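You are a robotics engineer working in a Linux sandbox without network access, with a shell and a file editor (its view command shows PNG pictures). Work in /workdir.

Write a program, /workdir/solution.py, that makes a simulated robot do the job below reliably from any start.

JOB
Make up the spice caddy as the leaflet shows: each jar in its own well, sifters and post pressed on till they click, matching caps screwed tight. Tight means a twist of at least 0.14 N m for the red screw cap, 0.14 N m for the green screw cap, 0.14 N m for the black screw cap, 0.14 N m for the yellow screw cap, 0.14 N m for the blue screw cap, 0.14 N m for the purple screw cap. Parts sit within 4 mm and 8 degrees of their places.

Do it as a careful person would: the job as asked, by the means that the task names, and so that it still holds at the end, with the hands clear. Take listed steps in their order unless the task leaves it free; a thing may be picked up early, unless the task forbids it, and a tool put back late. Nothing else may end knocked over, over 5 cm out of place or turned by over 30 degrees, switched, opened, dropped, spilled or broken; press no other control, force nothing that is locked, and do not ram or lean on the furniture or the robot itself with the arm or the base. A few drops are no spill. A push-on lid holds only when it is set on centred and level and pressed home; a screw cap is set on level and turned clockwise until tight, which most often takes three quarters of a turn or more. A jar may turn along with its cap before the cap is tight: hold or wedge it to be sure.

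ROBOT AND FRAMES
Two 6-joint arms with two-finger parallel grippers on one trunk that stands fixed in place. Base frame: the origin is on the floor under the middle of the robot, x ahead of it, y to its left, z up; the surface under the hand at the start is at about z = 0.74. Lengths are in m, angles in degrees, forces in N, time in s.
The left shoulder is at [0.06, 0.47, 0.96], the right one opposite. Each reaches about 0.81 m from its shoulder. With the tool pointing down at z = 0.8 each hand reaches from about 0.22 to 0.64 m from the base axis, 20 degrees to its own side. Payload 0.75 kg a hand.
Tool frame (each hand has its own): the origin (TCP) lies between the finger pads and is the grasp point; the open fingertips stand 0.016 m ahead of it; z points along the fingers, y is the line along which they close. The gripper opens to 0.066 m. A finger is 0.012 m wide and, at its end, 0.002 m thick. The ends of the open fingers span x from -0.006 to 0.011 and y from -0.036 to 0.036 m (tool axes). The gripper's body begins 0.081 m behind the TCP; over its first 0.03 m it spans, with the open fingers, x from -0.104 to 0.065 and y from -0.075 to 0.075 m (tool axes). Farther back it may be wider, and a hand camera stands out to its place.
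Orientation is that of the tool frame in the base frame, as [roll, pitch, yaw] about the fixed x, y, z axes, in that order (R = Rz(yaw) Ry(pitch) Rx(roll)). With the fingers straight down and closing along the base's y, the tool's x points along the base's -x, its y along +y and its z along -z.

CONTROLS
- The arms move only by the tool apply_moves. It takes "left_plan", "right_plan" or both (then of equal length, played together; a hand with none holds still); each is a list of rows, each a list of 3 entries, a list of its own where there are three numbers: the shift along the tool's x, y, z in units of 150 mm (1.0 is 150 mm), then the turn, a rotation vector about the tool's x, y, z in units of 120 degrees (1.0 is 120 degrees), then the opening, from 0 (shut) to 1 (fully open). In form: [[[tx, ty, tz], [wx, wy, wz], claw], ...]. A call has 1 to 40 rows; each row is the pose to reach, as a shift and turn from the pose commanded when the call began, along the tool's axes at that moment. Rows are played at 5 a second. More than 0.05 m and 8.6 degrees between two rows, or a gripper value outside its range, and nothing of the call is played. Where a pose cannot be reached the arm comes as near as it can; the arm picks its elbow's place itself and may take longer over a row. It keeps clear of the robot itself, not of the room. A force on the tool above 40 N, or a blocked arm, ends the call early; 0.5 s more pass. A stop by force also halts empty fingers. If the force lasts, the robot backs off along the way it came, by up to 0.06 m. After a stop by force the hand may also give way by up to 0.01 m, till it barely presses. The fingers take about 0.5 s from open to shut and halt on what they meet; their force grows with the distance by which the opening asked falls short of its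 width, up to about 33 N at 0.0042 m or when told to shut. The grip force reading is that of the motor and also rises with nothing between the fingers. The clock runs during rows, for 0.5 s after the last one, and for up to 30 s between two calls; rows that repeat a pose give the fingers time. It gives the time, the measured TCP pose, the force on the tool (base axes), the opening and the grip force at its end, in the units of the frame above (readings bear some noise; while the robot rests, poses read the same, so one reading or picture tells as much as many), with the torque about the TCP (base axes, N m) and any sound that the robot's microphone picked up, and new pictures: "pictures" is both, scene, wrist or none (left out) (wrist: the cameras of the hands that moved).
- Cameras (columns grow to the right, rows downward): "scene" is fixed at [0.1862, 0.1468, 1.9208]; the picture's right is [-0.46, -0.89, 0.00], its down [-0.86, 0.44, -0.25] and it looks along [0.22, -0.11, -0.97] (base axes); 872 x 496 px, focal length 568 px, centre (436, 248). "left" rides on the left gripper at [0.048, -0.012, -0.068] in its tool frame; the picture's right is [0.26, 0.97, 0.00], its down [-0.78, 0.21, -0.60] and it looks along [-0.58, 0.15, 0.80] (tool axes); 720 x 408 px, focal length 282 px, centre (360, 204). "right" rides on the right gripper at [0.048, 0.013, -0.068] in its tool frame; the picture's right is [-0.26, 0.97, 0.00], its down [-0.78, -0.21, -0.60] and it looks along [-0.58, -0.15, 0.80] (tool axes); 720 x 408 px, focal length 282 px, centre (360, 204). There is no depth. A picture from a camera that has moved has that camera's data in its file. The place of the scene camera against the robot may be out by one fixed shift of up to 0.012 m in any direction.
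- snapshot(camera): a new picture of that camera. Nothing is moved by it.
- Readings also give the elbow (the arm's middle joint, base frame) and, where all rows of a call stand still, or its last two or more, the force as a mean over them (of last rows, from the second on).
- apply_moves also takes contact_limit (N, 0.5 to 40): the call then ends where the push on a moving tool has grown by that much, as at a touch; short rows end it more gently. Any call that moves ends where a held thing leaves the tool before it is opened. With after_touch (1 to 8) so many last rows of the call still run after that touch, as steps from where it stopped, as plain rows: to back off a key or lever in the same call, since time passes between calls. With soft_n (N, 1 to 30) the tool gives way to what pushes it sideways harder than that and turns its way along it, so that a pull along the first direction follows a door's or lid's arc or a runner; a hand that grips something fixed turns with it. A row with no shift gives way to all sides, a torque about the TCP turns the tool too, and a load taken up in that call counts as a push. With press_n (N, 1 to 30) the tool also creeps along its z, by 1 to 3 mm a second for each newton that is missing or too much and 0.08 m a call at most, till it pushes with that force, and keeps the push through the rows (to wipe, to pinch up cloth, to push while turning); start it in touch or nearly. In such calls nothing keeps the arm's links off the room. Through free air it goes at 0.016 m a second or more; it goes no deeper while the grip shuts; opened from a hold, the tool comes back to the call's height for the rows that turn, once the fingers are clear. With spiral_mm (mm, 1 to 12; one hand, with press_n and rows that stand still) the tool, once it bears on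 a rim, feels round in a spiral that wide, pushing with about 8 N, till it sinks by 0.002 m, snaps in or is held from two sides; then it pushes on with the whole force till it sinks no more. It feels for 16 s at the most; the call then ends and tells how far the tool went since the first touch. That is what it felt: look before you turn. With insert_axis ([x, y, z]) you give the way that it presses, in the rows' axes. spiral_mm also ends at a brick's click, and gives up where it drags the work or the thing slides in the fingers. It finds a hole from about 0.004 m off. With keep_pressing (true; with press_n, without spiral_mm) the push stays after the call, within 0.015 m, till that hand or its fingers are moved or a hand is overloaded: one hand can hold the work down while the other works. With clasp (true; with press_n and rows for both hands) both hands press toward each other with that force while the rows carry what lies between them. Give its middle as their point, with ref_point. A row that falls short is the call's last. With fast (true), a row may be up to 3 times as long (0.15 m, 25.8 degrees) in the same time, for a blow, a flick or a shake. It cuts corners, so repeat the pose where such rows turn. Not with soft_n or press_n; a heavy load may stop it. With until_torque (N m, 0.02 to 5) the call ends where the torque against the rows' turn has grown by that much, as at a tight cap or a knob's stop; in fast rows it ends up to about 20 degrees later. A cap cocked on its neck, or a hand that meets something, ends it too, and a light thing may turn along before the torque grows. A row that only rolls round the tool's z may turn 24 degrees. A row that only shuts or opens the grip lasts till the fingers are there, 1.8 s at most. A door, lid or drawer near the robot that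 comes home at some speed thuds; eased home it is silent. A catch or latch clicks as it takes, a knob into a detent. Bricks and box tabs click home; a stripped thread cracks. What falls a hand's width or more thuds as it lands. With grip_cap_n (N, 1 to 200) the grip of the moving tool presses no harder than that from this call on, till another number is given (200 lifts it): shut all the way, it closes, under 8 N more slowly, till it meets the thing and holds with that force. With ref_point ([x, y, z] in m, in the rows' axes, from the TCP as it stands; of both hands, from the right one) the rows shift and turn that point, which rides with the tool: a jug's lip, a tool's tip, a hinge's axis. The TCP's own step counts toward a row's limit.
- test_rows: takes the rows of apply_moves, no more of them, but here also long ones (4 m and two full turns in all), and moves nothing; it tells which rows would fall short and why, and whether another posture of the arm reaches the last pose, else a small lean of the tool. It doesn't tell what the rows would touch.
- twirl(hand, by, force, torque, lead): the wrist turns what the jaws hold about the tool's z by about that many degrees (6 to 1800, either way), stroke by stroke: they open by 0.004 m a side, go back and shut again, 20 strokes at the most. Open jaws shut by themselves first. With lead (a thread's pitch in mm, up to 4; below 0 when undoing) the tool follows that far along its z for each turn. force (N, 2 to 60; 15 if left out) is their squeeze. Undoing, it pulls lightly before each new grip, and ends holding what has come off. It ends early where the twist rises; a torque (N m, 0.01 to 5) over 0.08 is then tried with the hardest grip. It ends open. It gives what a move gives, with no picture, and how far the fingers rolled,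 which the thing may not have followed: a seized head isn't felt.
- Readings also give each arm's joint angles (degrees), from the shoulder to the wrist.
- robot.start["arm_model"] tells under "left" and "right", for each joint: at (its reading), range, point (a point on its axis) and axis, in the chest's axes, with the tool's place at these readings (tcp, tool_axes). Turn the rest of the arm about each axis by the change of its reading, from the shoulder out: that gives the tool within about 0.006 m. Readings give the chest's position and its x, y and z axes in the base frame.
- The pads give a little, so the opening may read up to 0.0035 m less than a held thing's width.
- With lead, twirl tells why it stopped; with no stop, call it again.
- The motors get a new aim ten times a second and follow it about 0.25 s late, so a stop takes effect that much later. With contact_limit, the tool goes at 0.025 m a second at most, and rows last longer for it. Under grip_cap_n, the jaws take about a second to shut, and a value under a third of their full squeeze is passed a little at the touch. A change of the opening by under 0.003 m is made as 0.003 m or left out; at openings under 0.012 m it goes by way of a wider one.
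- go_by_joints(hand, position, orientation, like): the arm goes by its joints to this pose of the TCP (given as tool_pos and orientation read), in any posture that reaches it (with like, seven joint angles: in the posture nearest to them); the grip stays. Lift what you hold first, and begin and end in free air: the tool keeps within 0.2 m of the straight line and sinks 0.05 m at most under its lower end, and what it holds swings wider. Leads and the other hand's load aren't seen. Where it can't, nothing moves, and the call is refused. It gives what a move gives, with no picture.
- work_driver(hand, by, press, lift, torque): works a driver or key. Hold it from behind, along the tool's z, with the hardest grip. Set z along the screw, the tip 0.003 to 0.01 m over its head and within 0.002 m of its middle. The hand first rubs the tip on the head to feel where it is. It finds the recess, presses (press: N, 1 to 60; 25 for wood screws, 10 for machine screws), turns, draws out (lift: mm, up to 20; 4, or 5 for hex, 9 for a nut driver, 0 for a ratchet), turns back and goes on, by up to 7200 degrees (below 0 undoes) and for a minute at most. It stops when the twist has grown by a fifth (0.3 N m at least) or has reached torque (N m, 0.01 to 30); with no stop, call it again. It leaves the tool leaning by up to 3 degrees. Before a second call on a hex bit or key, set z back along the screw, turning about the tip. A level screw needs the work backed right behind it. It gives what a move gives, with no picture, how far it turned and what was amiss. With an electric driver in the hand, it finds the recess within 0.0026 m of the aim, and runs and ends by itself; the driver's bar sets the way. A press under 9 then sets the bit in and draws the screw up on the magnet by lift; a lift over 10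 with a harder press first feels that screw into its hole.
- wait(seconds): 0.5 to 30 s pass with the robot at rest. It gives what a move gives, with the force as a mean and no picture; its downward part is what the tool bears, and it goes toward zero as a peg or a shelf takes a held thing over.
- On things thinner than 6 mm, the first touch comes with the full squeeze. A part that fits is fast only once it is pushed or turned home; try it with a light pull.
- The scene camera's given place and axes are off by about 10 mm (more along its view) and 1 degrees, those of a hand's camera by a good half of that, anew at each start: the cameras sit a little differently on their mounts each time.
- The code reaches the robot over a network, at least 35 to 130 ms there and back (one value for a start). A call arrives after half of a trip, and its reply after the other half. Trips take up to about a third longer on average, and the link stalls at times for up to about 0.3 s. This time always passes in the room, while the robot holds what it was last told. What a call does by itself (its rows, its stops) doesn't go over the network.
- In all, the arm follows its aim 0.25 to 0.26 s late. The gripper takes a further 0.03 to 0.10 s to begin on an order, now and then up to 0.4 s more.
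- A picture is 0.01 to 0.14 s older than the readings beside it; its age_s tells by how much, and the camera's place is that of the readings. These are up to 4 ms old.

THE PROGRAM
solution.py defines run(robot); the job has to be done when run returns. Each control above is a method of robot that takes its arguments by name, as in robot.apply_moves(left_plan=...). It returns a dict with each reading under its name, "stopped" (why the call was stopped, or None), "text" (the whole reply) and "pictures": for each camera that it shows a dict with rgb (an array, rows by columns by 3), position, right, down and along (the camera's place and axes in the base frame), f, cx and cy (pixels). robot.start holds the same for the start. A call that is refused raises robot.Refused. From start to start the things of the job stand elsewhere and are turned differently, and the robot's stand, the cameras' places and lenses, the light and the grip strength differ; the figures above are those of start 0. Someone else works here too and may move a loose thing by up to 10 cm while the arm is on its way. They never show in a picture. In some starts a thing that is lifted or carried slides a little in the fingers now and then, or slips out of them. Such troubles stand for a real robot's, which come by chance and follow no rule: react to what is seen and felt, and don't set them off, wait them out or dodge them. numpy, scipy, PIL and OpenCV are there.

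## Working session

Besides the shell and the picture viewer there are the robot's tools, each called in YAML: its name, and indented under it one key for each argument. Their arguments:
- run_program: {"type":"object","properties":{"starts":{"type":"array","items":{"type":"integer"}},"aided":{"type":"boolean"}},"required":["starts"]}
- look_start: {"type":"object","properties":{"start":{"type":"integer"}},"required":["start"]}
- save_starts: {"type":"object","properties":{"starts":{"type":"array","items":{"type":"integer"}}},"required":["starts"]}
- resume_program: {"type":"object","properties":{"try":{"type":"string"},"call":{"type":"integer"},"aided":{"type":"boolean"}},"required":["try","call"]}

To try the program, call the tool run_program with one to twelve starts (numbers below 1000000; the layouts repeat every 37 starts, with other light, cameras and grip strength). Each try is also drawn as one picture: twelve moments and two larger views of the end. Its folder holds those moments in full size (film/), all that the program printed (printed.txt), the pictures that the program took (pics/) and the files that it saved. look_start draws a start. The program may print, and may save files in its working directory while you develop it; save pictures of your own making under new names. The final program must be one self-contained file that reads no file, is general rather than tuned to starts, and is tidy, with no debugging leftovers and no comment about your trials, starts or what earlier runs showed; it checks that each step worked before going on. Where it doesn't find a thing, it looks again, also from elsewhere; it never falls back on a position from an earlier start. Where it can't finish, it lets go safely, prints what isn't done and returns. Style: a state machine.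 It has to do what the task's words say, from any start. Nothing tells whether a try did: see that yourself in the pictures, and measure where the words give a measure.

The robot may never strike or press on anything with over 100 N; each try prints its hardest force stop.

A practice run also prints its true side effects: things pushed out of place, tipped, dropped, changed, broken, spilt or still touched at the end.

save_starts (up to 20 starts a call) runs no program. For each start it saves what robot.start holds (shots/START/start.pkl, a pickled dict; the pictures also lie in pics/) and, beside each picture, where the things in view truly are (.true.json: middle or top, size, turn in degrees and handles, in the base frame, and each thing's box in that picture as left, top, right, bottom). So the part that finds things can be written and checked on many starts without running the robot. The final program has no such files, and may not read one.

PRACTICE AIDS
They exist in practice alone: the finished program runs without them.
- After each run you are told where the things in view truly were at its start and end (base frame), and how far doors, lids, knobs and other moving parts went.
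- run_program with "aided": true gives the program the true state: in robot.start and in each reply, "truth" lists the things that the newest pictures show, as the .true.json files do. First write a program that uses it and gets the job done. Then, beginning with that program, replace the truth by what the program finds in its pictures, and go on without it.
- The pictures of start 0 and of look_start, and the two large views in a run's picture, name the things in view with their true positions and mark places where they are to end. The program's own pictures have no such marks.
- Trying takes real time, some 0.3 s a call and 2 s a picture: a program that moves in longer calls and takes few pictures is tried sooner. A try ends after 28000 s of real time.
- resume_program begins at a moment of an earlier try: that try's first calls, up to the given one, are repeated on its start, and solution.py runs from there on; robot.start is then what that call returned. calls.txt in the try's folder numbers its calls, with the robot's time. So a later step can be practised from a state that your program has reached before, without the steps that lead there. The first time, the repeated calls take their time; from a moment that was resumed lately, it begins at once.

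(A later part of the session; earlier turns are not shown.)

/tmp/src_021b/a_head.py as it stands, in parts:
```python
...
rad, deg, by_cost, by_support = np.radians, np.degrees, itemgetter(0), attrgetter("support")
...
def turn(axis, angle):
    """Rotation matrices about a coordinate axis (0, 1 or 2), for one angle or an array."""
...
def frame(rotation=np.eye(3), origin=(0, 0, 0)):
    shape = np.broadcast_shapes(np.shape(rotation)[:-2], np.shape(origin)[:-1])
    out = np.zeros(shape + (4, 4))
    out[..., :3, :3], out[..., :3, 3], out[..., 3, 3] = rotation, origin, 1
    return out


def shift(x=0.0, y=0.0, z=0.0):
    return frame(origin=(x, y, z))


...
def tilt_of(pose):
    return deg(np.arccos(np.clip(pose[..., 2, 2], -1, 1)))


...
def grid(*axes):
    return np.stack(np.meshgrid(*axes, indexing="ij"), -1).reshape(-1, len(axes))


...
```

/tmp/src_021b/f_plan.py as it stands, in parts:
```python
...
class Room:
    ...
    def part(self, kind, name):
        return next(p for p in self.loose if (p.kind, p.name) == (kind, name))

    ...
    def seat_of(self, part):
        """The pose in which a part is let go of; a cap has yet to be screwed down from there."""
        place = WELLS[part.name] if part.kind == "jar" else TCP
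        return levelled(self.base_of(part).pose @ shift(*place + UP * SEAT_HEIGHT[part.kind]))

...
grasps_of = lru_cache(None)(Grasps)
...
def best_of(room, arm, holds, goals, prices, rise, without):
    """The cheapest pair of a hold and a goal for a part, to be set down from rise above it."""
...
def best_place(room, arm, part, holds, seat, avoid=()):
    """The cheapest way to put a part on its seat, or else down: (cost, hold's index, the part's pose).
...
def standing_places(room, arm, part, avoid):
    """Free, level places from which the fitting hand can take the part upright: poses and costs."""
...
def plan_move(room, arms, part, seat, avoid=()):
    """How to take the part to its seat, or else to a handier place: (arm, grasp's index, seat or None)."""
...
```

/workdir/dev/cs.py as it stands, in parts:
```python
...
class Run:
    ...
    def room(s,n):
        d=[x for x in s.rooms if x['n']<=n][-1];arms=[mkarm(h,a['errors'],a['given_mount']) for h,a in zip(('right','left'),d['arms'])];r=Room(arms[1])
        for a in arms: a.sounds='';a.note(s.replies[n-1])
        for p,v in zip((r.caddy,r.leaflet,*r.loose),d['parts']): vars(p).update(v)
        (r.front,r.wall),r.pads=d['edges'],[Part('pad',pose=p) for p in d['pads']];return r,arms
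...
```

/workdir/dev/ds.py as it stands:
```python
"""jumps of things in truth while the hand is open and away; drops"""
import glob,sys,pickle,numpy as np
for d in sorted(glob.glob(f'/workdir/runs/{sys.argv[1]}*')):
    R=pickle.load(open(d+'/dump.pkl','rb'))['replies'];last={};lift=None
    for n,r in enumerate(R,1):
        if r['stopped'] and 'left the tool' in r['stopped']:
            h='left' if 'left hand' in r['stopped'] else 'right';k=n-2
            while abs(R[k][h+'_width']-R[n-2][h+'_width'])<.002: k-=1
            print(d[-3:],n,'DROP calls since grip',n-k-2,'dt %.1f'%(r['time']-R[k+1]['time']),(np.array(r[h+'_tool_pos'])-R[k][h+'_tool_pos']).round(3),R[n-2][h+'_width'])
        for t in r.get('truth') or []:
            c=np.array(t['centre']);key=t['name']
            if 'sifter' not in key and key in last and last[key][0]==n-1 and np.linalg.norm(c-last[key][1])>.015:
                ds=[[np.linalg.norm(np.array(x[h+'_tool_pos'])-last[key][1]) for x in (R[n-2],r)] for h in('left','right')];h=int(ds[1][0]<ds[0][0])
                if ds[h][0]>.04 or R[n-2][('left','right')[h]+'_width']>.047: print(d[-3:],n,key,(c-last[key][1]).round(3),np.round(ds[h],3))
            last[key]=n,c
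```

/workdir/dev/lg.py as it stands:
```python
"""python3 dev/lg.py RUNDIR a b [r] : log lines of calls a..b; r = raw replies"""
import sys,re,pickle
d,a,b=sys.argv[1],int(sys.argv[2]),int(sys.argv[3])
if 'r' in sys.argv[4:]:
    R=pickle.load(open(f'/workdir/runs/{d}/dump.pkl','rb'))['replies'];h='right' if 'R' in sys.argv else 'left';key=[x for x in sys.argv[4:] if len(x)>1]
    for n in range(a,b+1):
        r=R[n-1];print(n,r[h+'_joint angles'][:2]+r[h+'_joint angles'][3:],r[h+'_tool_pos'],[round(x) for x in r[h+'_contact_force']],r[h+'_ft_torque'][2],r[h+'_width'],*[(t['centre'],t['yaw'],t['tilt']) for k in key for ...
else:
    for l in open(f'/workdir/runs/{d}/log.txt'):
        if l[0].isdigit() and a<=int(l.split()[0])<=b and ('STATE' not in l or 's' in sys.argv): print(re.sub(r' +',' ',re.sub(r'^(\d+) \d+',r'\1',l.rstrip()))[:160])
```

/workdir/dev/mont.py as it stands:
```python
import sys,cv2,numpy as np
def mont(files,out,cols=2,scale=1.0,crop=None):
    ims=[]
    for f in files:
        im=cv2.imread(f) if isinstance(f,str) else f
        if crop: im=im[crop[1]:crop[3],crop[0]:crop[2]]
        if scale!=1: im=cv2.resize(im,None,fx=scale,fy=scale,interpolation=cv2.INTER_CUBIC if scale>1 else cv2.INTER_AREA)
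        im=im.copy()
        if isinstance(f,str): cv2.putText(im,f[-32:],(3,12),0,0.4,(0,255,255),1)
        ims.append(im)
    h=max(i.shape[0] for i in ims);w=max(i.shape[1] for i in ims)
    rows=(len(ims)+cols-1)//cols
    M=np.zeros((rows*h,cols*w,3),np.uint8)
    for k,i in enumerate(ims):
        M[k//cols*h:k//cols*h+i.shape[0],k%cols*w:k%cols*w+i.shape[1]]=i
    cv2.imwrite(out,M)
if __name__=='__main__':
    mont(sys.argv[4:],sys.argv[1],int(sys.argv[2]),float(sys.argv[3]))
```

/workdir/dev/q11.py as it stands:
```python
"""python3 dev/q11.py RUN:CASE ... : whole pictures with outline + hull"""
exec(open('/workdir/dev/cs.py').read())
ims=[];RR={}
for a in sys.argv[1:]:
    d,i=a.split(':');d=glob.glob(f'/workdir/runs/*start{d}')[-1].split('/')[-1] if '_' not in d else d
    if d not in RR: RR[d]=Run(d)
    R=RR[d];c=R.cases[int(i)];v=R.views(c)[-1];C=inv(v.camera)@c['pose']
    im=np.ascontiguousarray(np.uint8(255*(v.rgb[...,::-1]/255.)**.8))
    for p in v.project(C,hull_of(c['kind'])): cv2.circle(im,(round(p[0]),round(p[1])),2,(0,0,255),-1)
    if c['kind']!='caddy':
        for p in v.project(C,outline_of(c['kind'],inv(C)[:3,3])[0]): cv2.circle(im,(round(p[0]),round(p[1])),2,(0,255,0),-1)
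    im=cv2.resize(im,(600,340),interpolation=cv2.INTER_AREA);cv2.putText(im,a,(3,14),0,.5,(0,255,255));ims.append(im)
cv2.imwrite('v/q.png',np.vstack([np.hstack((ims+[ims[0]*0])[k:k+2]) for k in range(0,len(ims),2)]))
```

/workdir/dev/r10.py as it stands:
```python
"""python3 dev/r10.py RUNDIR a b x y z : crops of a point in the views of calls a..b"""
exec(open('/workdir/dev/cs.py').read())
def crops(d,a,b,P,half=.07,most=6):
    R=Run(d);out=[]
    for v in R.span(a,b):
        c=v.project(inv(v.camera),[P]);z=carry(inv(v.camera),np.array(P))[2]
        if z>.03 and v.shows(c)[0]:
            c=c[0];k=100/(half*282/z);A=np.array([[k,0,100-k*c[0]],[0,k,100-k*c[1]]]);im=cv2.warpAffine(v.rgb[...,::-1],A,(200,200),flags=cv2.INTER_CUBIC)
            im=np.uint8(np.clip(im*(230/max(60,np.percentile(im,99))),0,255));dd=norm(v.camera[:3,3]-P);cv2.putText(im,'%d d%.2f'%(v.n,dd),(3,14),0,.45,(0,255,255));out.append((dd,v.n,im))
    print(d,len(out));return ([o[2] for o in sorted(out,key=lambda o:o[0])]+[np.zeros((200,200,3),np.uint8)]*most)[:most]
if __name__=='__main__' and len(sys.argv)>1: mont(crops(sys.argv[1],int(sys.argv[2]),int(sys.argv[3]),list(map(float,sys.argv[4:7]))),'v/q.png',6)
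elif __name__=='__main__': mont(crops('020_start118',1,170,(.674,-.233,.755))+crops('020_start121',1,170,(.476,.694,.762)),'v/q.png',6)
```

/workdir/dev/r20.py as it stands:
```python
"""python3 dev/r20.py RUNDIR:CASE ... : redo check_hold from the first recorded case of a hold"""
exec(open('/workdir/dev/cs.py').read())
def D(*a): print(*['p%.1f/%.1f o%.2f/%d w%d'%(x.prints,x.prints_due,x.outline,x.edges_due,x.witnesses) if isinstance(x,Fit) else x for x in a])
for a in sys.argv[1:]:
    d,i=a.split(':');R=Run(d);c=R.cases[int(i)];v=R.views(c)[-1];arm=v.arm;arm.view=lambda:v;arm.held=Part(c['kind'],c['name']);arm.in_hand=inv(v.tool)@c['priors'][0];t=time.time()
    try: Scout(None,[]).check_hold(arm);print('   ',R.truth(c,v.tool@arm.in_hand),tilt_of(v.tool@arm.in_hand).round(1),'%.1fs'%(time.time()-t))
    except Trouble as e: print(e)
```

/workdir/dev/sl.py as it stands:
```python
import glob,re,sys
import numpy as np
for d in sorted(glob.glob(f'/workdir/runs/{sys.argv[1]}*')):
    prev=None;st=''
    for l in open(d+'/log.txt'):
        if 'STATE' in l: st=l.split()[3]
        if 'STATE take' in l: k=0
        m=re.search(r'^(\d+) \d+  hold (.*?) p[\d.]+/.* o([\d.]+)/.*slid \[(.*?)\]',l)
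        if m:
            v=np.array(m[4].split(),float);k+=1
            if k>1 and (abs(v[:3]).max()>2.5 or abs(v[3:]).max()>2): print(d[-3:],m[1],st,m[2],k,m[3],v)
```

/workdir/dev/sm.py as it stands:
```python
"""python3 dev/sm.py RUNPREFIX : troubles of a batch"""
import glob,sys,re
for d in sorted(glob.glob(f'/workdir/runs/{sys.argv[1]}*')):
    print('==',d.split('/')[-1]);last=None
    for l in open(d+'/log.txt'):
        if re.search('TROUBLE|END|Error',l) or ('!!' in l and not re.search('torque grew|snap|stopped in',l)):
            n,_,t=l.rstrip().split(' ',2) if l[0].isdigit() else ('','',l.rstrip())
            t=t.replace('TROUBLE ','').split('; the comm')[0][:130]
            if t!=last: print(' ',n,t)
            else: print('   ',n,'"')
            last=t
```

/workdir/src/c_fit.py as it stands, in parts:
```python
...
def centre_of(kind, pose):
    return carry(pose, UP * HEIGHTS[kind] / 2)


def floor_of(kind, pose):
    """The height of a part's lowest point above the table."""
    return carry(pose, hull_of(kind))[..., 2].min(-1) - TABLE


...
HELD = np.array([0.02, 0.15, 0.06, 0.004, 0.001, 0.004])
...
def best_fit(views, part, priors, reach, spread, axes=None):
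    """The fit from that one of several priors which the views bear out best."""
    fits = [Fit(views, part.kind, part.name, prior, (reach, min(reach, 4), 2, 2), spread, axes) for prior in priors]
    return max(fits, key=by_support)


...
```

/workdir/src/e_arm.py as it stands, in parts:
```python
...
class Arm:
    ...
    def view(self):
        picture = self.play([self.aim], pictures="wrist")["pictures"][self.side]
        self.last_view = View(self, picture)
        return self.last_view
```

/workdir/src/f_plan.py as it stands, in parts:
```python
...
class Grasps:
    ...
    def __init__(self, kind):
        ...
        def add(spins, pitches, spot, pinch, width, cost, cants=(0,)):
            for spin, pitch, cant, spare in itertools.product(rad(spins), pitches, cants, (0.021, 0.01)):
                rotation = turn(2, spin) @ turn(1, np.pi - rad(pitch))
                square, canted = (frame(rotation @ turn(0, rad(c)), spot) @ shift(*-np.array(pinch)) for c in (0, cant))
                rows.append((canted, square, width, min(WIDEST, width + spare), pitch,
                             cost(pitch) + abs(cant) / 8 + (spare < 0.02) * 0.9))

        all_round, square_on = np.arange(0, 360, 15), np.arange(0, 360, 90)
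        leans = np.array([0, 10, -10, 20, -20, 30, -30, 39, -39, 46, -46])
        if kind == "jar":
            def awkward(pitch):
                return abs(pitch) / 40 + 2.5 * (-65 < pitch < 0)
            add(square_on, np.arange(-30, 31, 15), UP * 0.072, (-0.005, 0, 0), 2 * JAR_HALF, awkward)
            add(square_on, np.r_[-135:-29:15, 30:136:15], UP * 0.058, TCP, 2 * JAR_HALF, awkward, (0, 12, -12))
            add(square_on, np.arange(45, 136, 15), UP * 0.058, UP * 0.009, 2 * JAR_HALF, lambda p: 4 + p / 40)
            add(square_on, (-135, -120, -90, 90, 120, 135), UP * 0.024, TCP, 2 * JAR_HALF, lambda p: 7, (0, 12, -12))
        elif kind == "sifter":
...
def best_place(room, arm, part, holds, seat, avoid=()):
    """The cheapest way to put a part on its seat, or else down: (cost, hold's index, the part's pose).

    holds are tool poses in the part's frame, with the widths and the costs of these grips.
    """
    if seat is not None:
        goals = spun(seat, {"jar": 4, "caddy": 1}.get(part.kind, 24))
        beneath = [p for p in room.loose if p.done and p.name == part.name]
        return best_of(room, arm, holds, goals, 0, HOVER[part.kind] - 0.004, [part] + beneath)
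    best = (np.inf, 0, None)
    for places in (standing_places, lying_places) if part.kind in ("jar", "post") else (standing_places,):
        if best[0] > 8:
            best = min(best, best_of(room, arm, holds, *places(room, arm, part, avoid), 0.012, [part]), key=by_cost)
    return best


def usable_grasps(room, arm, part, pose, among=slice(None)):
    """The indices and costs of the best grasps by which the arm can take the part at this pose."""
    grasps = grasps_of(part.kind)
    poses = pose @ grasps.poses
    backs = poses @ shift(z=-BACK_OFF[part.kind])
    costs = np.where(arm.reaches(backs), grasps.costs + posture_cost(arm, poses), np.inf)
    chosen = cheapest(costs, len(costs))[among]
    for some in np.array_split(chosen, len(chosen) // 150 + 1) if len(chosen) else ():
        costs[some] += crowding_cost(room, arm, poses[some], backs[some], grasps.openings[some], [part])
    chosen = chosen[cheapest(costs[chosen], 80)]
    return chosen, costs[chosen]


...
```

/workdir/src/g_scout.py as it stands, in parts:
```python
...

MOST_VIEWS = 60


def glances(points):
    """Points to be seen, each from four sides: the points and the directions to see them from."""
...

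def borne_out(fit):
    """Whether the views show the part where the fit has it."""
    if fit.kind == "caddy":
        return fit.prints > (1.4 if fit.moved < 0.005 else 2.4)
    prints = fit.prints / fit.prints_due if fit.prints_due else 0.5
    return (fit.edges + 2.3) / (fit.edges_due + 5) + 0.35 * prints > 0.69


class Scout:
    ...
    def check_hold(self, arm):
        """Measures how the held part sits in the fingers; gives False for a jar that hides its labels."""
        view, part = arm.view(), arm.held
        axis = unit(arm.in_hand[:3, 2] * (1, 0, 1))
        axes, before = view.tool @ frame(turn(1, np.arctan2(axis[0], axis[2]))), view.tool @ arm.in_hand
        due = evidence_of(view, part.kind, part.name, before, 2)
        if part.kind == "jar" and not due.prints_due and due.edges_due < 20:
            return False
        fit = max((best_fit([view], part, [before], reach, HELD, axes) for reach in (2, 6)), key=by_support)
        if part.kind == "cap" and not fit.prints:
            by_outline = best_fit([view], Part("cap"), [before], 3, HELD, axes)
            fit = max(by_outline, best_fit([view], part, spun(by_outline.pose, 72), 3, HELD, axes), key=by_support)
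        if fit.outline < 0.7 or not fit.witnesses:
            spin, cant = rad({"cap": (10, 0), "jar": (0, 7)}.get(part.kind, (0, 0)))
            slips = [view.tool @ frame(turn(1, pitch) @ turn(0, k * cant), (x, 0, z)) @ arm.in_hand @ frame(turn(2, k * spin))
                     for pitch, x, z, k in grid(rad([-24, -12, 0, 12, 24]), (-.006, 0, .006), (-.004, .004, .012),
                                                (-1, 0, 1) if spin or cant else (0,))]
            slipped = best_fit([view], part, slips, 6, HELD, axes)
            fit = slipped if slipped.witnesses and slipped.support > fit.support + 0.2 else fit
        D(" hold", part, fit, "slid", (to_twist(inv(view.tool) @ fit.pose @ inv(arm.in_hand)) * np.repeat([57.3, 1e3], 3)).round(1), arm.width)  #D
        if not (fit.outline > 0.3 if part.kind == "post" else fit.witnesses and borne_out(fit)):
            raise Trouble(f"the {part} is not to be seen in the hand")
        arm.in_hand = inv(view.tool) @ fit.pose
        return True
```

```bash
cd /workdir && python3 dev/sm.py 022; grep "paprika sifter" runs/022_start155/log.txt | cut -c1-170 | head -20; python3 dev/r10.py 022_start155 1 900 0.674 -0.233 0.755
```

```text
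== 022_start130
  436 onion sifter the onion sifter is not where it was
  1462 END real 3104 cpu 172 rss 216
== 022_start131
  1064 salt cap the salt cap is not where it was
  1654 END real 3611 cpu 253 rss 304
== 022_start132
  253 mustard jar the mustard jar is not to be seen in the hand
    256 "
    259 "
  1479 END real 3147 cpu 190 rss 212
== 022_start133
  220 mustard jar the mustard jar is not to be seen in the hand
    223 "
    226 "
  1529 END real 3326 cpu 198 rss 250
== 022_start134
  1636 post the post does not go in
  1667 END real 3446 cpu 209 rss 295
== 022_start135
  1412 END real 3130 cpu 156 rss 215
== 022_start136
  346 onion jar the onion jar does not go in
  1021 paprika sifter the paprika jar is not where it was
  1767 END real 3619 cpu 211 rss 249
== 022_start155
  507 pepper sifter the fingers did not close on the pepper sifter
  524 pepper sifter the pepper sifter is not where it was
  859 paprika sifter there is no way to take the paprika sifter
    861 "
    868 "
    870 "
    872 "
    878 "
    880 "
  1292 thyme cap the arm fell short
  1400 post the fingers did not get round the post
  1486 END real 3181 cpu 198 rss 338
== 022_start158
  1625 END real 3452 cpu 233 rss 283
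== 022_start161
  283 onion jar the fingers did not close on the onion jar
  296 onion jar the onion jar is not where it was
  1470 END real 3169 cpu 177 rss 211
87 184 found paprika sifter p1.0/1.0 o0.89/472 w14 [ 0.6719 -0.2342  0.7549] t30.3 err[ 31 119  -1] tt0 #-1
      paprika sifter [ 0.672 -0.234  0.754] t30 err[ 31 119  -2] tt0
761 1118 STATE plan paprika sifter left
761 1118 plans paprika sifter []
790 1156 STATE plan paprika sifter right
790 1156 plans paprika sifter []
859 1237 STATE plan paprika sifter left
859 1237 plans paprika sifter []
859 1237 TROUBLE paprika sifter there is no way to take the paprika sifter
859 1237 STATE recover paprika sifter right
861 1239 STATE choose paprika sifter right
861 1239 STATE plan paprika sifter right
861 1239 plans paprika sifter []
861 1239 TROUBLE paprika sifter there is no way to take the paprika sifter
861 1239 STATE recover paprika sifter right
863 1241 STATE choose paprika sifter right
863 1241 STATE plan paprika sifter right
863 1241 plans paprika sifter []
868 1251  update paprika sifter p2.0/2.0 o0.85/77 w2 [ 0.6718 -0.2344  0.7546] t29.9 err[ 219 -290  -96] tt0 #175 moved [-0.5 -0.1  0.6]
868 1251 TROUBLE paprika sifter there is no way to take the paprika sifter
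022_start155 37
```

View /workdir/v/q.png

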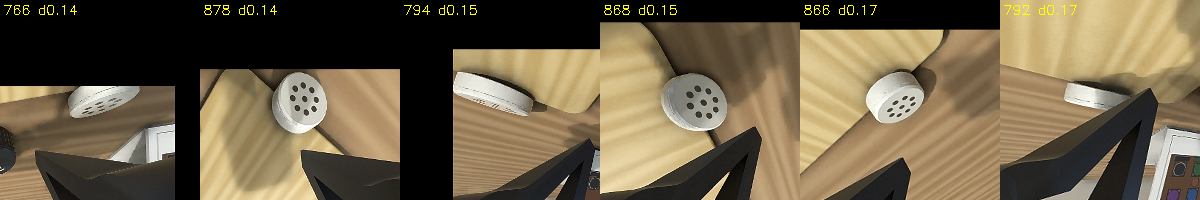

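```bash
cd /workdir && python3 - <<'E'
from dev.ed import *
sub('f','''        leans = np.array([0, 10, -10, 20, -20, 30, -30, 39, -39, 46, -46])''','''        leans = np.r_[0, np.kron((10, 20, 30, 39, 46, 54, 62, 70), (1, -1))]''')
cut('f','''    best = (np.inf, 0, None)
    for places in (standing_places, lying''','def usable_grasps','''    if part.kind in ("sifter", "cap"):
        return flat_place(room, arm, part, holds, avoid)
    best = (np.inf, 0, None)
    for places in (standing_places, lying_places):
        if best[0] > 8:
            best = min(best, best_of(room, arm, holds, *places(room, arm, part, avoid), 0.012, [part]), key=by_cost)
    return best


def flat_place(room, arm, part, holds, avoid):
    """The cheapest way to put down a sifter or cap: flat, or rim first if the hand cannot lean that far."""
    tools = holds[0]
    pitches, middle = np.arctan2(tools[:, 2, 0], -tools[:, 2, 2]), frame(origin=centre_of(part.kind, inv(tools)))
    eased = tools @ middle @ frame(turn(1, np.clip(pitches, -rad(46), rad(46)) - pitches)) @ inv(middle)
    cost, i, flat = best_of(room, arm, (eased, *holds[1:]), *standing_places(room, arm, part, avoid), 0.012, [part])
    if flat is None:
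        return cost, i, None
    pose = flat @ eased[i] @ inv(tools[i])
    return cost, i, shift(z=floor_of(part.kind, flat) - floor_of(part.kind, pose)) @ pose


''')
E
cat > dev/r21.py <<'E'
exec(open('/workdir/dev/cs.py').read())
D=print
R=Run('022_start155');room,arms=R.room(761);p=room.part('sifter','PAPRIKA');p.last_seen=p.centre;t=time.time()
arm,g,s=plan_move(room,arms,p,room.seat_of(p));G=grasps_of('sifter');print(time.time()-t,180-tilt_of(p.pose@G.poses[g]))
c,i,goal=best_place(room,arm,p,(G.poses[[g]],G.widths[[g]],np.zeros(1)),None);print(c,goal.round(3),tilt_of(goal),180-tilt_of(goal@G.poses[g]),floor_of('sifter',goal))
E
python3 dev/r21.py; python3 dev/lg.py 022_start132 240 256 | cut -c1-200;python3 dev/lg.py 022_start133 208 222 | cut -c1-200
```

```text
plans paprika sifter [(11.0, 'right', 54, False)]
0.7828314304351807 29.010427013175814
6.039169613607453 [[ 0.376  0.92  -0.11   0.334]
 [-0.919  0.386  0.085 -0.081]
 [ 0.121  0.07   0.99   0.743]
 [ 0.     0.     0.     1.   ]] 8.000000000000027 46.0 0.0
243 update mustard jar p1.0/1.0 o0.68/70 w2 [0.4989 0.5072 0.7997] t1.0 err[-5 5 -2] tt0 #33 moved [ 1.9 2.5 -2.3]
250 creep 45.1/1.4 24.8/2.3 12.9/1.5 6.9/1.3 2.6/0.6 -1.0/1.3 [-3. 0. 0.]
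251 grip 0.0429
253 hold mustard jar p0.0/1.0 o0.00/0 w0 [0.4982 0.5072 0.8228] t1.8 err[-3 4 20] tt2 #34 slid [ 0. -0. 0. 0. 0. -0.] 0.0433
253 TROUBLE mustard jar the mustard jar is not to be seen in the hand
256 hold mustard jar p0.0/1.0 o0.00/0 w0 [0.4977 0.5005 0.8472] t0.8 err[-2 5 20] tt0 #37 slid [ 0. -0. 0. 0. 0. 0.] 0.0429
256 TROUBLE mustard jar the mustard jar is not to be seen in the hand
209 update mustard jar p1.0/1.0 o0.79/67 w2 [0.5193 0.4505 0.8026] t0.7 err[13 -8 1] tt0 #25 moved [2.3 0.1 0.6]
217 creep 41.2/2.8 22.0/1.4 11.2/1.7 5.7/2.4 1.8/2.1 1.5/1.2 0.5/1.1 [1. 1. 2.]
218 grip 0.0429
220 hold mustard jar p0.6/1.0 o0.17/40 w1 [0.5155 0.45 0.8202] t11.6 err[ 10 -10 -5] tt0 #28 slid [-0. 11.9 0.8 0.1 -0.1 4.8] 0.0429
220 TROUBLE mustard jar the mustard jar is not to be seen in the hand
```

```bash
cd /workdir; python3 dev/q11.py 132:34 132:37 133:26 133:28; python3 dev/lg.py 022_start132 249 258 r | cut -c1-200; python3 dev/lg.py 022_start133 216 227 r | cut -c1-200; python3 dev/lg.py 022_start133 220 275 | cut -c1-200; python3 dev/sl.py 022 | cut -c1-200;  python3 dev/ds.py 022 | grep -v caddy | cut -c1-200
```

```text
249 [-4.1, 28.3, 97.1, -0.6, 54.0, -3.4] [0.5004, 0.5032, 0.8228] [0, 1, 2] -0.05 0.0661
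250 [-4.1, 28.7, 97.1, -0.3, 54.0, -4.2] [0.4993, 0.5026, 0.8192] [-3, 0, 0] 0.05 0.0661
251 [-4.1, 28.7, 97.1, -0.2, 53.9, -4.2] [0.4995, 0.5022, 0.8191] [-1, 0, 3] 0.03 0.0429
252 [-4.1, 26.2, 96.3, -0.2, 57.1, -4.4] [0.4995, 0.5021, 0.842] [0, 0, -6] -0.03 0.0441
253 [-4.1, 26.1, 96.2, -0.3, 57.1, -4.4] [0.5, 0.5022, 0.8434] [1, -1, -4] -0.04 0.0433
254 [-4.1, 26.0, 96.1, 1.0, 57.1, -4.8] [0.5009, 0.4982, 0.8441] [-1, 0, 0] 0.01 0.0433
255 [-4.1, 24.0, 94.4, 1.8, 61.7, -5.0] [0.4993, 0.4955, 0.8672] [0, 0, -5] -0.02 0.0429
256 [-4.1, 23.9, 94.4, 1.8, 61.7, -5.0] [0.4997, 0.4959, 0.8681] [1, 0, -6] -0.02 0.0429
257 [-4.1, 23.9, 94.3, 2.7, 61.5, -5.1] [0.5008, 0.4929, 0.8685] [-2, 0, -1] 0.03 0.0429
258 [-4.1, 21.9, 92.6, 3.8, 66.0, -5.6] [0.4979, 0.4892, 0.8923] [0, 0, -6] 0.0 0.0429
216 [1.8, 30.5, 93.0, -0.6, 60.1, 13.3] [0.5014, 0.4582, 0.8233] [-1, 0, 2] 0.06 0.0658
217 [1.6, 30.6, 93.0, -0.8, 59.7, 13.4] [0.5021, 0.4599, 0.8223] [1, 1, 2] -0.01 0.0658
218 [1.6, 30.6, 93.1, -1.0, 59.5, 13.6] [0.5024, 0.4606, 0.8219] [2, 0, 6] 0.0 0.0429
219 [1.6, 28.4, 92.0, -0.7, 63.0, 13.4] [0.5019, 0.4596, 0.8443] [-1, 0, -5] 0.05 0.0429
220 [1.6, 28.4, 92.0, -0.7, 63.1, 13.4] [0.5017, 0.4598, 0.8449] [-1, 0, -6] 0.02 0.0429
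221 [1.6, 28.3, 91.9, 0.2, 63.2, 13.2] [0.5022, 0.4572, 0.8458] [0, 0, -2] 0.03 0.0429
222 [1.6, 26.1, 90.0, 1.0, 67.9, 12.9] [0.5008, 0.4546, 0.8721] [0, -1, -5] 0.05 0.0429
223 [1.6, 26.0, 90.0, 1.0, 67.9, 12.9] [0.5009, 0.4546, 0.8725] [0, 0, -6] 0.03 0.0429
224 [1.6, 26.0, 89.9, 1.9, 68.0, 12.7] [0.5009, 0.4517, 0.8736] [0, 0, 0] 0.07 0.0429
225 [1.6, 23.9, 87.8, 2.7, 72.6, 12.5] [0.4993, 0.4494, 0.9] [0, 1, -4] -0.03 0.0429
226 [1.6, 23.8, 87.8, 2.7, 72.7, 12.5] [0.4993, 0.4491, 0.9008] [1, 0, -5] -0.06 0.0429
227 [1.6, 23.7, 87.8, 3.5, 72.8, 12.3] [0.4991, 0.4466, 0.902] [-1, 0, -1] 0.07 0.0429
220 hold mustard jar p0.6/1.0 o0.17/40 w1 [0.5155 0.45 0.8202] t11.6 err[ 10 -10 -5] tt0 #28 slid [-0. 11.9 0.8 0.1 -0.1 4.8] 0.0429
220 TROUBLE mustard jar the mustard jar is not to be seen in the hand
223 hold mustard jar p0.6/1.0 o0.19/40 w1 [0.5142 0.4444 0.8479] t12.4 err[ 10 -10 -5] tt2 #31 slid [ 0.1 12. 0.7 0.2 -0.1 4.8] 0.0429
223 TROUBLE mustard jar the mustard jar is not to be seen in the hand
226 hold mustard jar p0.6/1.0 o0.22/40 w1 [0.5126 0.4387 0.876 ] t12.6 err[ 11 -10 -5] tt4 #34 slid [-0.5 11.3 0.3 -0. 0. 5. ] 0.0429
226 TROUBLE mustard jar the mustard jar is not to be seen in the hand
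236 creep 91.4/1.3 81.8/0.8 71.7/0.6 60.9/1.2 53.5/0.5 53.0/0.8 52.4/1.7 [-5. -2. 23.]
249 found mustard jar p1.9/2.0 o0.67/134 w3 [0.5553 0.4596 0.8021] t1.0 err[14 -9 0] tt0 #-1
249 plans salt jar [(21.8, 'left', -120, False)]
249 route margin 0.0018 True 73 [0.044 0.017] [[0.52, 0.39, 0.91], [0.32, 0.6, 0.86]]
254 update salt jar p2.0/2.0 o0.92/57 w2 [0.3243 0.5883 0.764 ] t90.0 err[15 -5 2] tt90 #35 moved [0.4 0.6 2.1]
262 creep 45.9/1.5 27.7/1.7 14.7/2.6 8.0/1.5 4.8/1.5 3.5/0.6 0.1/0.5 [-1. -1. 3.]
263 grip 0.0429
265 hold salt jar p0.5/0.5 o0.78/18 w1 [0.3252 0.5897 0.7887] t89.8 err[15 -5 2] tt90 #36 slid [ 0. 0.4 -0.1 0.3 0.1 0. ] 0.0429
268 hold salt jar p0.5/0.5 o0.81/21 w1 [0.5733 0.3659 0.7951] t86.3 err[ 11 -10 1] tt87 #39 slid [-0.2 3.5 -0.2 -0.8 0. 0.8] 0.0429
270 hold salt jar p0.4/0.5 o0.81/21 w1 [0.5677 0.3631 0.7916] t89.6 err[ 12 -11 1] tt90 #40 slid [-0. -0. -0. -0. 0. 0.] 0.0429
130 124 put_down post 2 0.80 [-0.   3.9 -0.4 -1.8  0.1  2.5]
130 994 put_down mustard cap 2 0.84 [-0.7  0.1 -2.7  0.  -0.  -0.1]
130 1219 put_down thyme cap 2 0.84 [-0.9  3.2 -1.7 -0.6 -0.3 -0.2]
130 1249 insert thyme cap 2 0.76 [ 0.1  2.6 -0.1 -0.6  0.2  0.2]
131 357 insert salt jar 2 0.89 [ 0.   0.7  0.5 -1.1 -0.1  2.1]
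131 575 insert paprika jar 2 0.74 [ 0.3 -2.6  0.   2.2 -0.1  2.5]
131 577 insert paprika jar 3 0.67 [-0.1 -3.8 -0.5 -0.   0.1 -2.5]
131 871 insert thyme sifter 2 0.83 [-0.1  0.1 -0.1 -0.  -0.   3.7]
131 1174 put_down mustard cap 2 0.84 [ 0.2 -2.2  4.7  0.4  0.3  1.3]
131 1372 put_down thyme cap 2 0.79 [-0.   0.4  2.9 -0.3 -0.   1.1]
132 342 insert thyme jar 2 0.76 [ 0.2  2.4  0.  -0.5  0.   4.3]
132 467 insert pepper jar 2 0.77 [-0.  -2.5 -0.1  2.9  0.1  2.9]
132 1023 put_down mustard cap 2 0.86 [-0.8  0.1 -3.   0.   0.  -0.1]
132 1055 insert mustard cap 2 0.84 [-0.5  5.2  9.8 -1.1 -0.3  3.1]
132 1341 insert paprika cap 2 0.83 [-0.2 -2.7 -3.1  0.5 -0.2  0.2]
133 180 insert onion jar 2 0.82 [-1.   4.  -0.2 -0.5 -0.2  2.9]
133 223 deliver mustard jar 2 0.19 [ 0.1 12.   0.7  0.2 -0.1  4.8]
133 226 deliver mustard jar 3 0.22 [-0.5 11.3  0.3 -0.   0.   5. ]
133 268 put_down salt jar 2 0.81 [-0.2  3.5 -0.2 -0.8  0.   0.8]
133 384 insert mustard jar 2 0.80 [-0.   2.5  0.  -0.8 -0.1  3.6]
133 516 insert thyme jar 2 0.64 [ 3.3  2.1  1.4 -0.8 -0.2  5.8]
133 726 insert pepper sifter 2 0.79 [-0.3 -0.6  0.   1.  -0.   2.8]
133 1085 insert mustard cap 2 0.79 [ 1.6  0.4  7.5 -0.  -0.   0.2]
133 1177 insert pepper cap 2 0.71 [ -2.4   0.5 -11.3   0.   -0.    0.3]
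133 1361 put_down paprika cap 2 0.81 [ -0.2  -2.3 -11.7   0.9   0.3  -0.2]
134 838 insert paprika cap 2 0.86 [ 0.3  3.1  2.8 -0.5  0.2  0.1]
134 1136 put_down mustard cap 2 0.82 [ 0.1 -3.3  5.3  0.8  0.2 -0.3]
134 1480 put_down post 2 0.77 [-0.8  2.  -1.5 -1.4  0.8  3.5]
134 1514 insert post 2 0.59 [ 0.2  1.3 -1.7 -3.3  1.5  3.7]
134 1533 insert post 4 0.51 [ 0.4  0.5 -0.4  0.6  0.3 -3.5]
134 1578 insert post 7 0.48 [-0.4  1.9  0.1 -0.   0.  -2.1]
134 1596 insert post 8 0.49 [-0.2  0.4  0.3  0.7 -0.2 -3. ]
134 1626 insert post 10 0.56 [-0.3  0.1  0.6  0.9 -0.4 -2.5]
134 1635 insert post 11 0.50 [-0.6 -0.9  1.1  3.6 -1.8 -8.2]
135 100 put_down thyme jar 2 0.78 [ 0.2  4.5  0.7  1.4 -0.2  1. ]
135 254 insert mustard jar 2 0.74 [-0.2  3.   0.1 -0.4 -0.2  2.5]
135 391 insert paprika jar 2 0.64 [ 2.2  0.1  2.8  0.3 -0.3 -0.4]
135 749 put_down onion cap 2 0.88 [ 0.7 -2.6 -0.3 -0.2 -0.4  1. ]
135 855 put_down salt cap 2 0.70 [-26.9   2.7 -28.   -0.2  -1.    2.9]
135 971 put_down mustard cap 2 0.81 [ 0.4 -3.8 14.9  0.7  0.   0.2]
135 1176 insert thyme cap 2 0.82 [-5.4  2.2 -7.7 -0.3 -0.1  0. ]
135 1256 put_down paprika cap 2 0.72 [ 0.1 -1.   2.9  0.2  0.1  0. ]
136 132 put_down salt jar 2 0.83 [ 0.3  3.8  0.  -0.   0.   2.7]
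136 595 insert thyme jar 2 0.70 [-0.2  3.4  0.3 -0.9 -0.2  4.4]
136 1078 insert onion cap 2 0.75 [-0.7  2.7  0.8  0.1  0.1 -0.8]
136 1479 put_down thyme cap 2 0.70 [ 0.6 -0.2  3.7 -0.   0.2  0.1]
136 1694 put_down post 2 0.88 [-0.1  3.8 -0.4 -1.5  0.2  2.8]
136 1732 insert post 2 0.61 [-0.3 -3.3 -0.1  0.3  0.  -0.5]
155 150 put_down pepper sifter 2 0.77 [ 0.6  0.5 -0.8 -0.6  0.   4.5]
155 281 insert salt jar 2 0.86 [-0.   3.6  0.8 -0.9 -0.1  2.8]
155 337 insert mustard jar 2 0.72 [-0.1  6.6  1.3 -2.2 -0.2  8.7]
155 381 insert thyme jar 2 0.82 [-0.6  9.3  0.7 -1.3 -0.2  8.3]
155 475 insert pepper jar 2 0.74 [-0.1 -3.8  0.3 -0.1 -0.2  2.9]
155 980 insert onion cap 2 0.83 [-1.4  2.7 -2.6 -0.2  0.2 -0.5]
158 1060 insert salt cap 2 0.84 [ 0.2  2.9  3.1 -0.7  0.3  0.2]
158 1141 put_down mustard cap 2 0.82 [ 0.3 -3.2  5.9  0.6  0.1 -0.2]
161 199 insert salt jar 2 0.85 [ 0.5  2.7 -0.1 -0.8  0.1  0.3]
161 1017 put_down mustard cap 2 0.80 [ 0.2 -3.4  5.5  0.7  0.2  0.1]
161 1304 put_down paprika cap 2 0.81 [-6.7 -0.6 -7.5  0.  -0.4 -0.4]
161 1407 put_down post 2 0.79 [-0.5 -0.5 -0.2  0.1  0.5  2.7]
132 255 square mustard jar [-0.002 -0.003  0.023] [0.041 0.064]
132 258 square mustard jar [-0.003 -0.004  0.023] [0.041 0.064]
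132 261 square mustard jar [-0.003 -0.004  0.023] [0.041 0.065]
132 262 square mustard jar [ 0.013 -0.048 -0.042] [0.042 0.05 ]
136 179 square onion jar [ 0.008 -0.2    0.064] [0.041 0.214]
161 268 square onion jar [ 0.001 -0.024 -0.007] [0.062 0.062]
```

View /workdir/v/q.png

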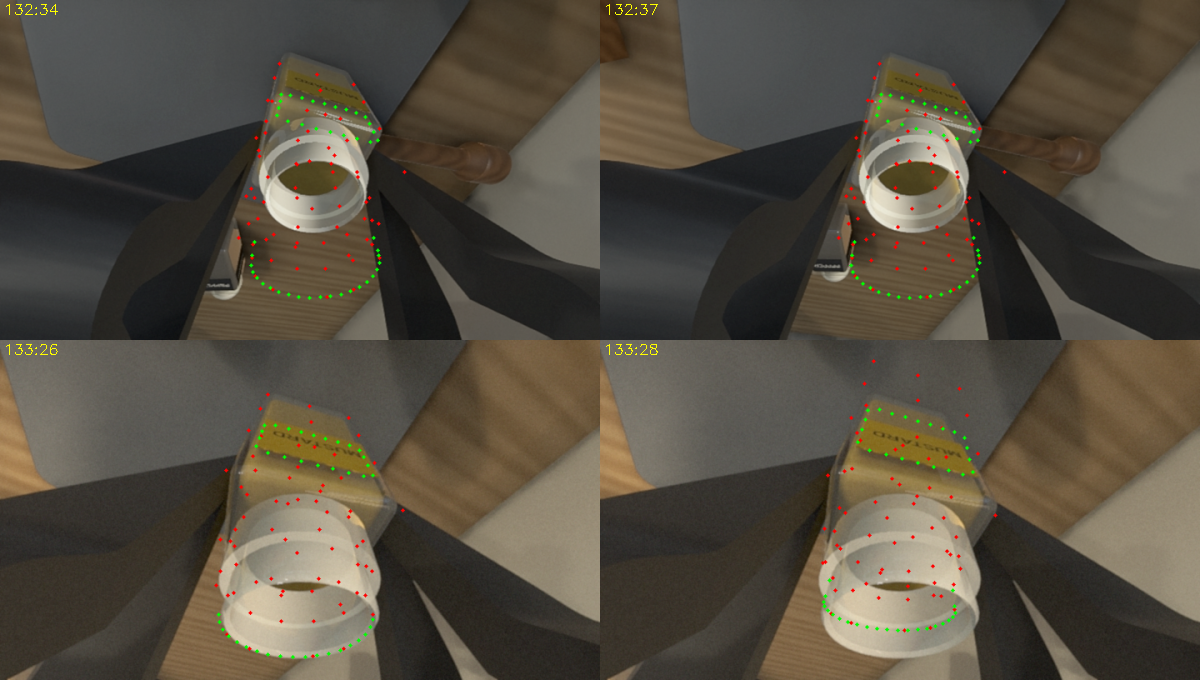

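```bash
cd /workdir && python3 - <<'E'
from dev.ed import *
cut('g','''        if fit.outline < 0.7 or not fit.witnesses:''','''        D(" hold"''','''        for ranges in SLIPS:
            if fit.outline < 0.7 or not fit.witnesses:
                slipped = best_fit([view], part, view.tool @ slips_of(arm, *ranges), 6, HELD, axes)
                fit = slipped if slipped.witnesses and slipped.support > fit.support + 0.2 else fit
''')
sub('g','''def borne_out(fit):''','''def slips_of(arm, pitches, shifts, depths):
    """How the held part may sit in the tool after a slip."""
    spin, cant = rad({"cap": (10, 0), "jar": (0, 7)}.get(arm.held.kind, (0, 0)))
    return [frame(turn(1, pitch) @ turn(0, k * cant), (x, 0, z)) @ arm.in_hand @ frame(turn(2, k * spin))
            for pitch, x, z, k in grid(rad(pitches), shifts, depths, (-1, 0, 1) if spin or cant else (0,))]


def borne_out(fit):''')
sub('g','MOST_VIEWS = 60\n','''MOST_VIEWS = 60
SLIPS = (((-8, -4, 0, 4, 8), (0,), (0, .004, .008)),
         ((-24, -12, 0, 12, 24), (-.006, 0, .006), (-.004, .004, .012, .02)))
''')
E
python3 dev/r20.py 022_start132:34 022_start133:26 021_start147:13 021_start123:216| cut -c1-250; python3 dev/lg.py 022_start134 1490 1667 | cut -c1-200
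```

```text
 hold mustard jar p1.0/1.0 o0.49/40 w1 slid [-5.3  0.8  0.6  2.7 -0.3 23. ] 0.0433
    (array([-0.00585262,  0.00630922, -0.0031656 ]), {'name': 'square mustard jar', 'centre': [0.501, 0.503, 0.803], 'size': [0.044, 0.044, 0.104], 'yaw': -92.0, 'tilt': 2, 'foot_top_z': [0.75, 0.855]}) 7.2 2.2s
 hold mustard jar p1.0/1.0 o0.88/36 w1 slid [ 1.3  1.1  0.5  1.5  0.5 -0.8] 0.0429
    (None, None) 0.9 0.5s
 hold pepper jar p1.0/1.0 o0.65/12 w1 slid [ 7.   0.9  0.1  1.   0.9 -2.1] 0.0439
    (array([-0.00176473,  0.00351571,  0.00112163]), {'name': 'square pepper jar', 'centre': [0.531, 0.258, 0.806], 'size': [0.044, 0.044, 0.104], 'yaw': 157.0, 'tilt': 60, 'foot_top_z': [0.76, 0.853]}) 59.2 2.0s
 hold pepper cap p1.0/1.0 o0.59/32 w1 slid [-1.  -0.8 -6.   0.3  0.1  0.1] 0.0448
    (array([ 0.00145464, -0.00118504, -0.00036141]), {'name': 'black screw cap', 'centre': [0.348, 0.05, 0.884], 'size': [0.046, 0.046, 0.026], 'yaw': 62.0, 'tilt': 2, 'foot_top_z': [0.869, 0.898]}) 0.8 2.7s
1493 update post p0.0/0.0 o0.62/240 w2 [0.4006 0.4197 0.8179] t2.0 #254 moved [ 6. -4.8 1.3]
1499 creep 28.6/1.2 12.0/0.8 5.3/1.2 1.3/0.5 -0.7/0.5 [0. 0. 1.]
1500 grip 0.0304
1502 hold post p0.0/0.0 o0.73/106 w1 [0.403 0.4201 0.8427] t1.7 #255 slid [-0.5 1. 0.1 -3. -0.1 2.3] 0.0304
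1506 update caddy p3.0/3.5 o0.00/0 w2 [0.4154 0.1399 0.7579] t0.3 err[-4 2 -1] tt0 #257 moved [-0.4 0.5 -0.2]
1508 update caddy p3.8/5.5 o0.00/0 w3 [0.4155 0.1399 0.758 ] t0.6 err[-4 2 0] tt0 #258 moved [ 0.2 -0. 0.1]
1511 update caddy p4.8/6.5 o0.00/0 w4 [0.4156 0.1399 0.7579] t0.7 err[-3 2 0] tt0 #259 moved [ 0.1 -0. -0.1]
1514 hold post p0.0/0.0 o0.59/108 w1 [0.4153 0.1384 0.9601] t1.5 #260 slid [ 0.2 1.3 -1.7 -3.3 1.5 3.7] 0.0304
1516 hold post p0.0/0.0 o0.57/108 w1 [0.4162 0.1426 0.9625] t0.5 #263 slid [-0. 0.3 -0.2 -1. 0.2 1.8] 0.0304
1519 creep 10.9/1.0 6.1/1.5 2.2/1.4 [ 7. -6. 1.]
1525 creep 51.6/0.8 34.2/0.3 15.0/1.4 4.7/1.4 1.4/1.2 1.4/0.8 [-2. 3. -0.]
1528 creep 4.9/2.2 2.7/1.7 0.1/0.7 [ 1. -1. 2.]
1531 creep 9.9/0.4 8.8/0.5 8.9/3.2 [-0. -1. 13.]
1533 hold post p0.0/0.0 o0.51/108 w1 [0.4139 0.1422 0.8827] t0.6 #267 slid [ 0.4 0.5 -0.4 0.6 0.3 -3.5] 0.0304
1546 creep 4.9/0.9 2.2/1.2 2.1/1.3 2.1/1.6 2.2/2.2 2.6/0.5 2.8/3.1 2.5/1.2 2.5/1.5 2.1/2.2 2.6/1.0 2.3/2.4 1.5/1.1 [ 3. -2. 1.]
1551 creep 6.6/2.4 3.9/0.4 2.4/0.8 1.6/1.2 0.2/0.3 [ 2. -2. 1.]
1554 creep 12.4/1.5 12.3/4.2 12.2/4.4 [ 1. 0. 16.]
1556 hold post p0.0/0.0 o0.49/105 w1 [0.415 0.1428 0.8733] t2.1 #270 slid [-0.3 1. -0.6 -1.9 0.4 -1. ] 0.0278
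1558 creep 2.6/0.6 -3.5/0.5 [ 6. -6. -1.]
1560 creep 1.3/0.3 -0.2/0.3 [ 5. -4. 0.]
1564 creep 10.3/0.5 9.6/2.7 9.2/2.8 8.6/3.7 [-0. 1. 17.]
1566 hold post p0.0/0.0 o0.52/104 w1 [0.4151 0.1408 0.8724] t2.3 #273 slid [ 0. 1.4 -0.5 -1.4 0.3 1. ] 0.0275
1570 creep -1.7/1.6 -2.2/1.3 -2.1/1.2 -2.0/0.6 [ 1. 0. -1.]
1573 creep 4.0/1.2 1.4/1.2 0.9/0.9 [ 6. -4. 2.]
1576 creep 18.1/4.2 17.5/6.6 17.3/6.5 [-1. 2. 17.]
1578 hold post p0.0/0.0 o0.48/103 w1 [0.412 0.1435 0.8759] t2.3 #276 slid [-0.4 1.9 0.1 -0. 0. -2.1] 0.0275
1588 creep -2.0/3.2 -2.1/2.7 -2.0/2.6 -1.9/2.6 -2.0/2.3 -1.5/2.6 -1.5/3.5 -1.3/2.0 -1.7/1.3 -2.0/0.2 [ 1. -2. -1.]
1590 creep 3.8/0.6 -0.3/0.3 [ 4. -3. -0.]
1594 creep 9.7/0.9 9.5/3.2 9.0/4.3 8.9/3.5 [-1. 1. 17.]
1596 hold post p0.0/0.0 o0.49/104 w1 [0.4143 0.144 0.8795] t1.0 #278 slid [-0.2 0.4 0.3 0.7 -0.2 -3. ] 0.0275
1598 creep 4.7/0.7 1.5/0.2 [ 5. -5. -0.]
1601 creep 5.2/0.6 3.4/0.4 -0.9/0.8 [ 4. -4. -0.]
1604 creep 11.6/3.6 11.6/6.1 11.4/5.5 [-2. -1. 16.]
1606 hold post p0.0/0.0 o0.54/105 w1 [0.4137 0.1422 0.8739] t1.2 #281 slid [-0.9 0.2 0.2 -0.7 -0. 0.9] 0.0275
1618 creep 2.7/0.9 -2.7/2.2 -2.8/2.1 -2.7/2.0 -2.6/2.0 -2.5/2.0 -2.3/1.4 -2.3/1.8 -2.5/2.5 -2.4/2.0 -2.4/1.8 -3.2/0.7 [ 3. -2. -2.]
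1621 creep 1.0/1.2 1.0/0.8 -1.1/1.1 [ 5. -4. -1.]
1624 creep 10.7/1.6 10.7/4.3 10.6/5.2 [-0. 1. 15.]
1626 hold post p0.0/0.0 o0.56/103 w1 [0.4134 0.144 0.8811] t0.5 #284 slid [-0.3 0.1 0.6 0.9 -0.4 -2.5] 0.0272
1628 creep 1.1/1.5 1.2/0.7 [-5. 4. -1.]
1630 creep 2.5/0.7 -1.4/0.5 [-6. 4. -1.]
1633 creep 12.9/6.6 13.0/6.7 12.8/6.4 [ 4. -2. 16.]
1635 hold post p0.0/0.0 o0.50/100 w1 [0.4117 0.1422 0.8823] t0.6 #288 slid [-0.6 -0.9 1.1 3.6 -1.8 -8.2] 0.0272
1636 TROUBLE post the post does not go in
1639 hold post p0.0/0.0 o0.69/108 w1 [0.4116 0.1397 0.9859] t2.0 #292 slid [ 0.8 1.3 -0. 0.6 -0.5 -0.9] 0.0272
1643 update caddy p4.0/4.0 o0.00/0 w2 [0.4158 0.1394 0.7582] t0.6 err[-3 1 0] tt0 #293 moved [ 0.2 -0.5 0.3]
1645 update caddy p4.9/5.0 o0.00/0 w3 [0.4158 0.1395 0.758 ] t0.5 err[-3 2 0] tt0 #294 moved [-0. 0.1 -0.2]
1647 hold post p0.0/0.0 o0.59/104 w1 [0.419 0.1398 0.9671] t0.8 #295 slid [-0.1 -0.3 -0. 0.1 0.1 -0.1] 0.0272
1650 creep 14.5/3.6 8.7/2.8 4.5/0.9 [ 7. -6. 1.]
1656 creep 55.2/1.3 35.0/2.0 20.5/1.5 7.9/0.7 4.7/0.8 -0.2/0.5 [ 1. -3. 2.]
1658 creep 1.8/1.0 0.3/0.8 [1. 1. 2.]
1661 creep 10.3/0.5 2.7/0.4 0.3/0.4 [-2. 2. 4.]
1662 !! snap None
1662 press 9 [ 0.2 0.2 11. ] 0.8967 snap
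1667 END real 3446 cpu 209 rss 295
```

```bash
cd /workdir; python3 dev/q11.py 134:255 134:260 134:263 134:270 134:292 134:295; for d in runs/02[012]_*; do echo $d $(awk '/STATE insert post/{f=1} f&&/hold post/{print $6}' $d/log.txt | head -12); done
```

```text
runs/020_start115 o0.65/109
runs/020_start116 o0.71/106
runs/020_start117 o0.63/97
runs/020_start118 o0.70/102
runs/020_start119 o0.70/99
runs/020_start120 o0.48/102
runs/020_start121 o0.59/105 o0.57/107
runs/020_start122 o0.64/102
runs/021_start123 o0.79/102
runs/021_start124 o0.47/104
runs/021_start125 o0.57/108
runs/021_start126 o0.63/106
runs/021_start127 o0.65/103
runs/021_start128 o0.68/104
runs/021_start129 o0.49/103
runs/021_start147 o0.59/96
runs/022_start130 o0.63/104
runs/022_start131 o0.69/107
runs/022_start132 o0.66/103
runs/022_start133 o0.54/103
runs/022_start134 o0.59/108 o0.57/108 o0.51/108 o0.49/105 o0.52/104 o0.48/103 o0.49/104 o0.54/105 o0.56/103 o0.50/100 o0.69/108 o0.59/104
runs/022_start135 o0.60/108
runs/022_start136 o0.61/102 o0.62/102 o0.62/104
runs/022_start155 o0.59/97
runs/022_start158 o0.68/99
runs/022_start161 o0.66/97
```

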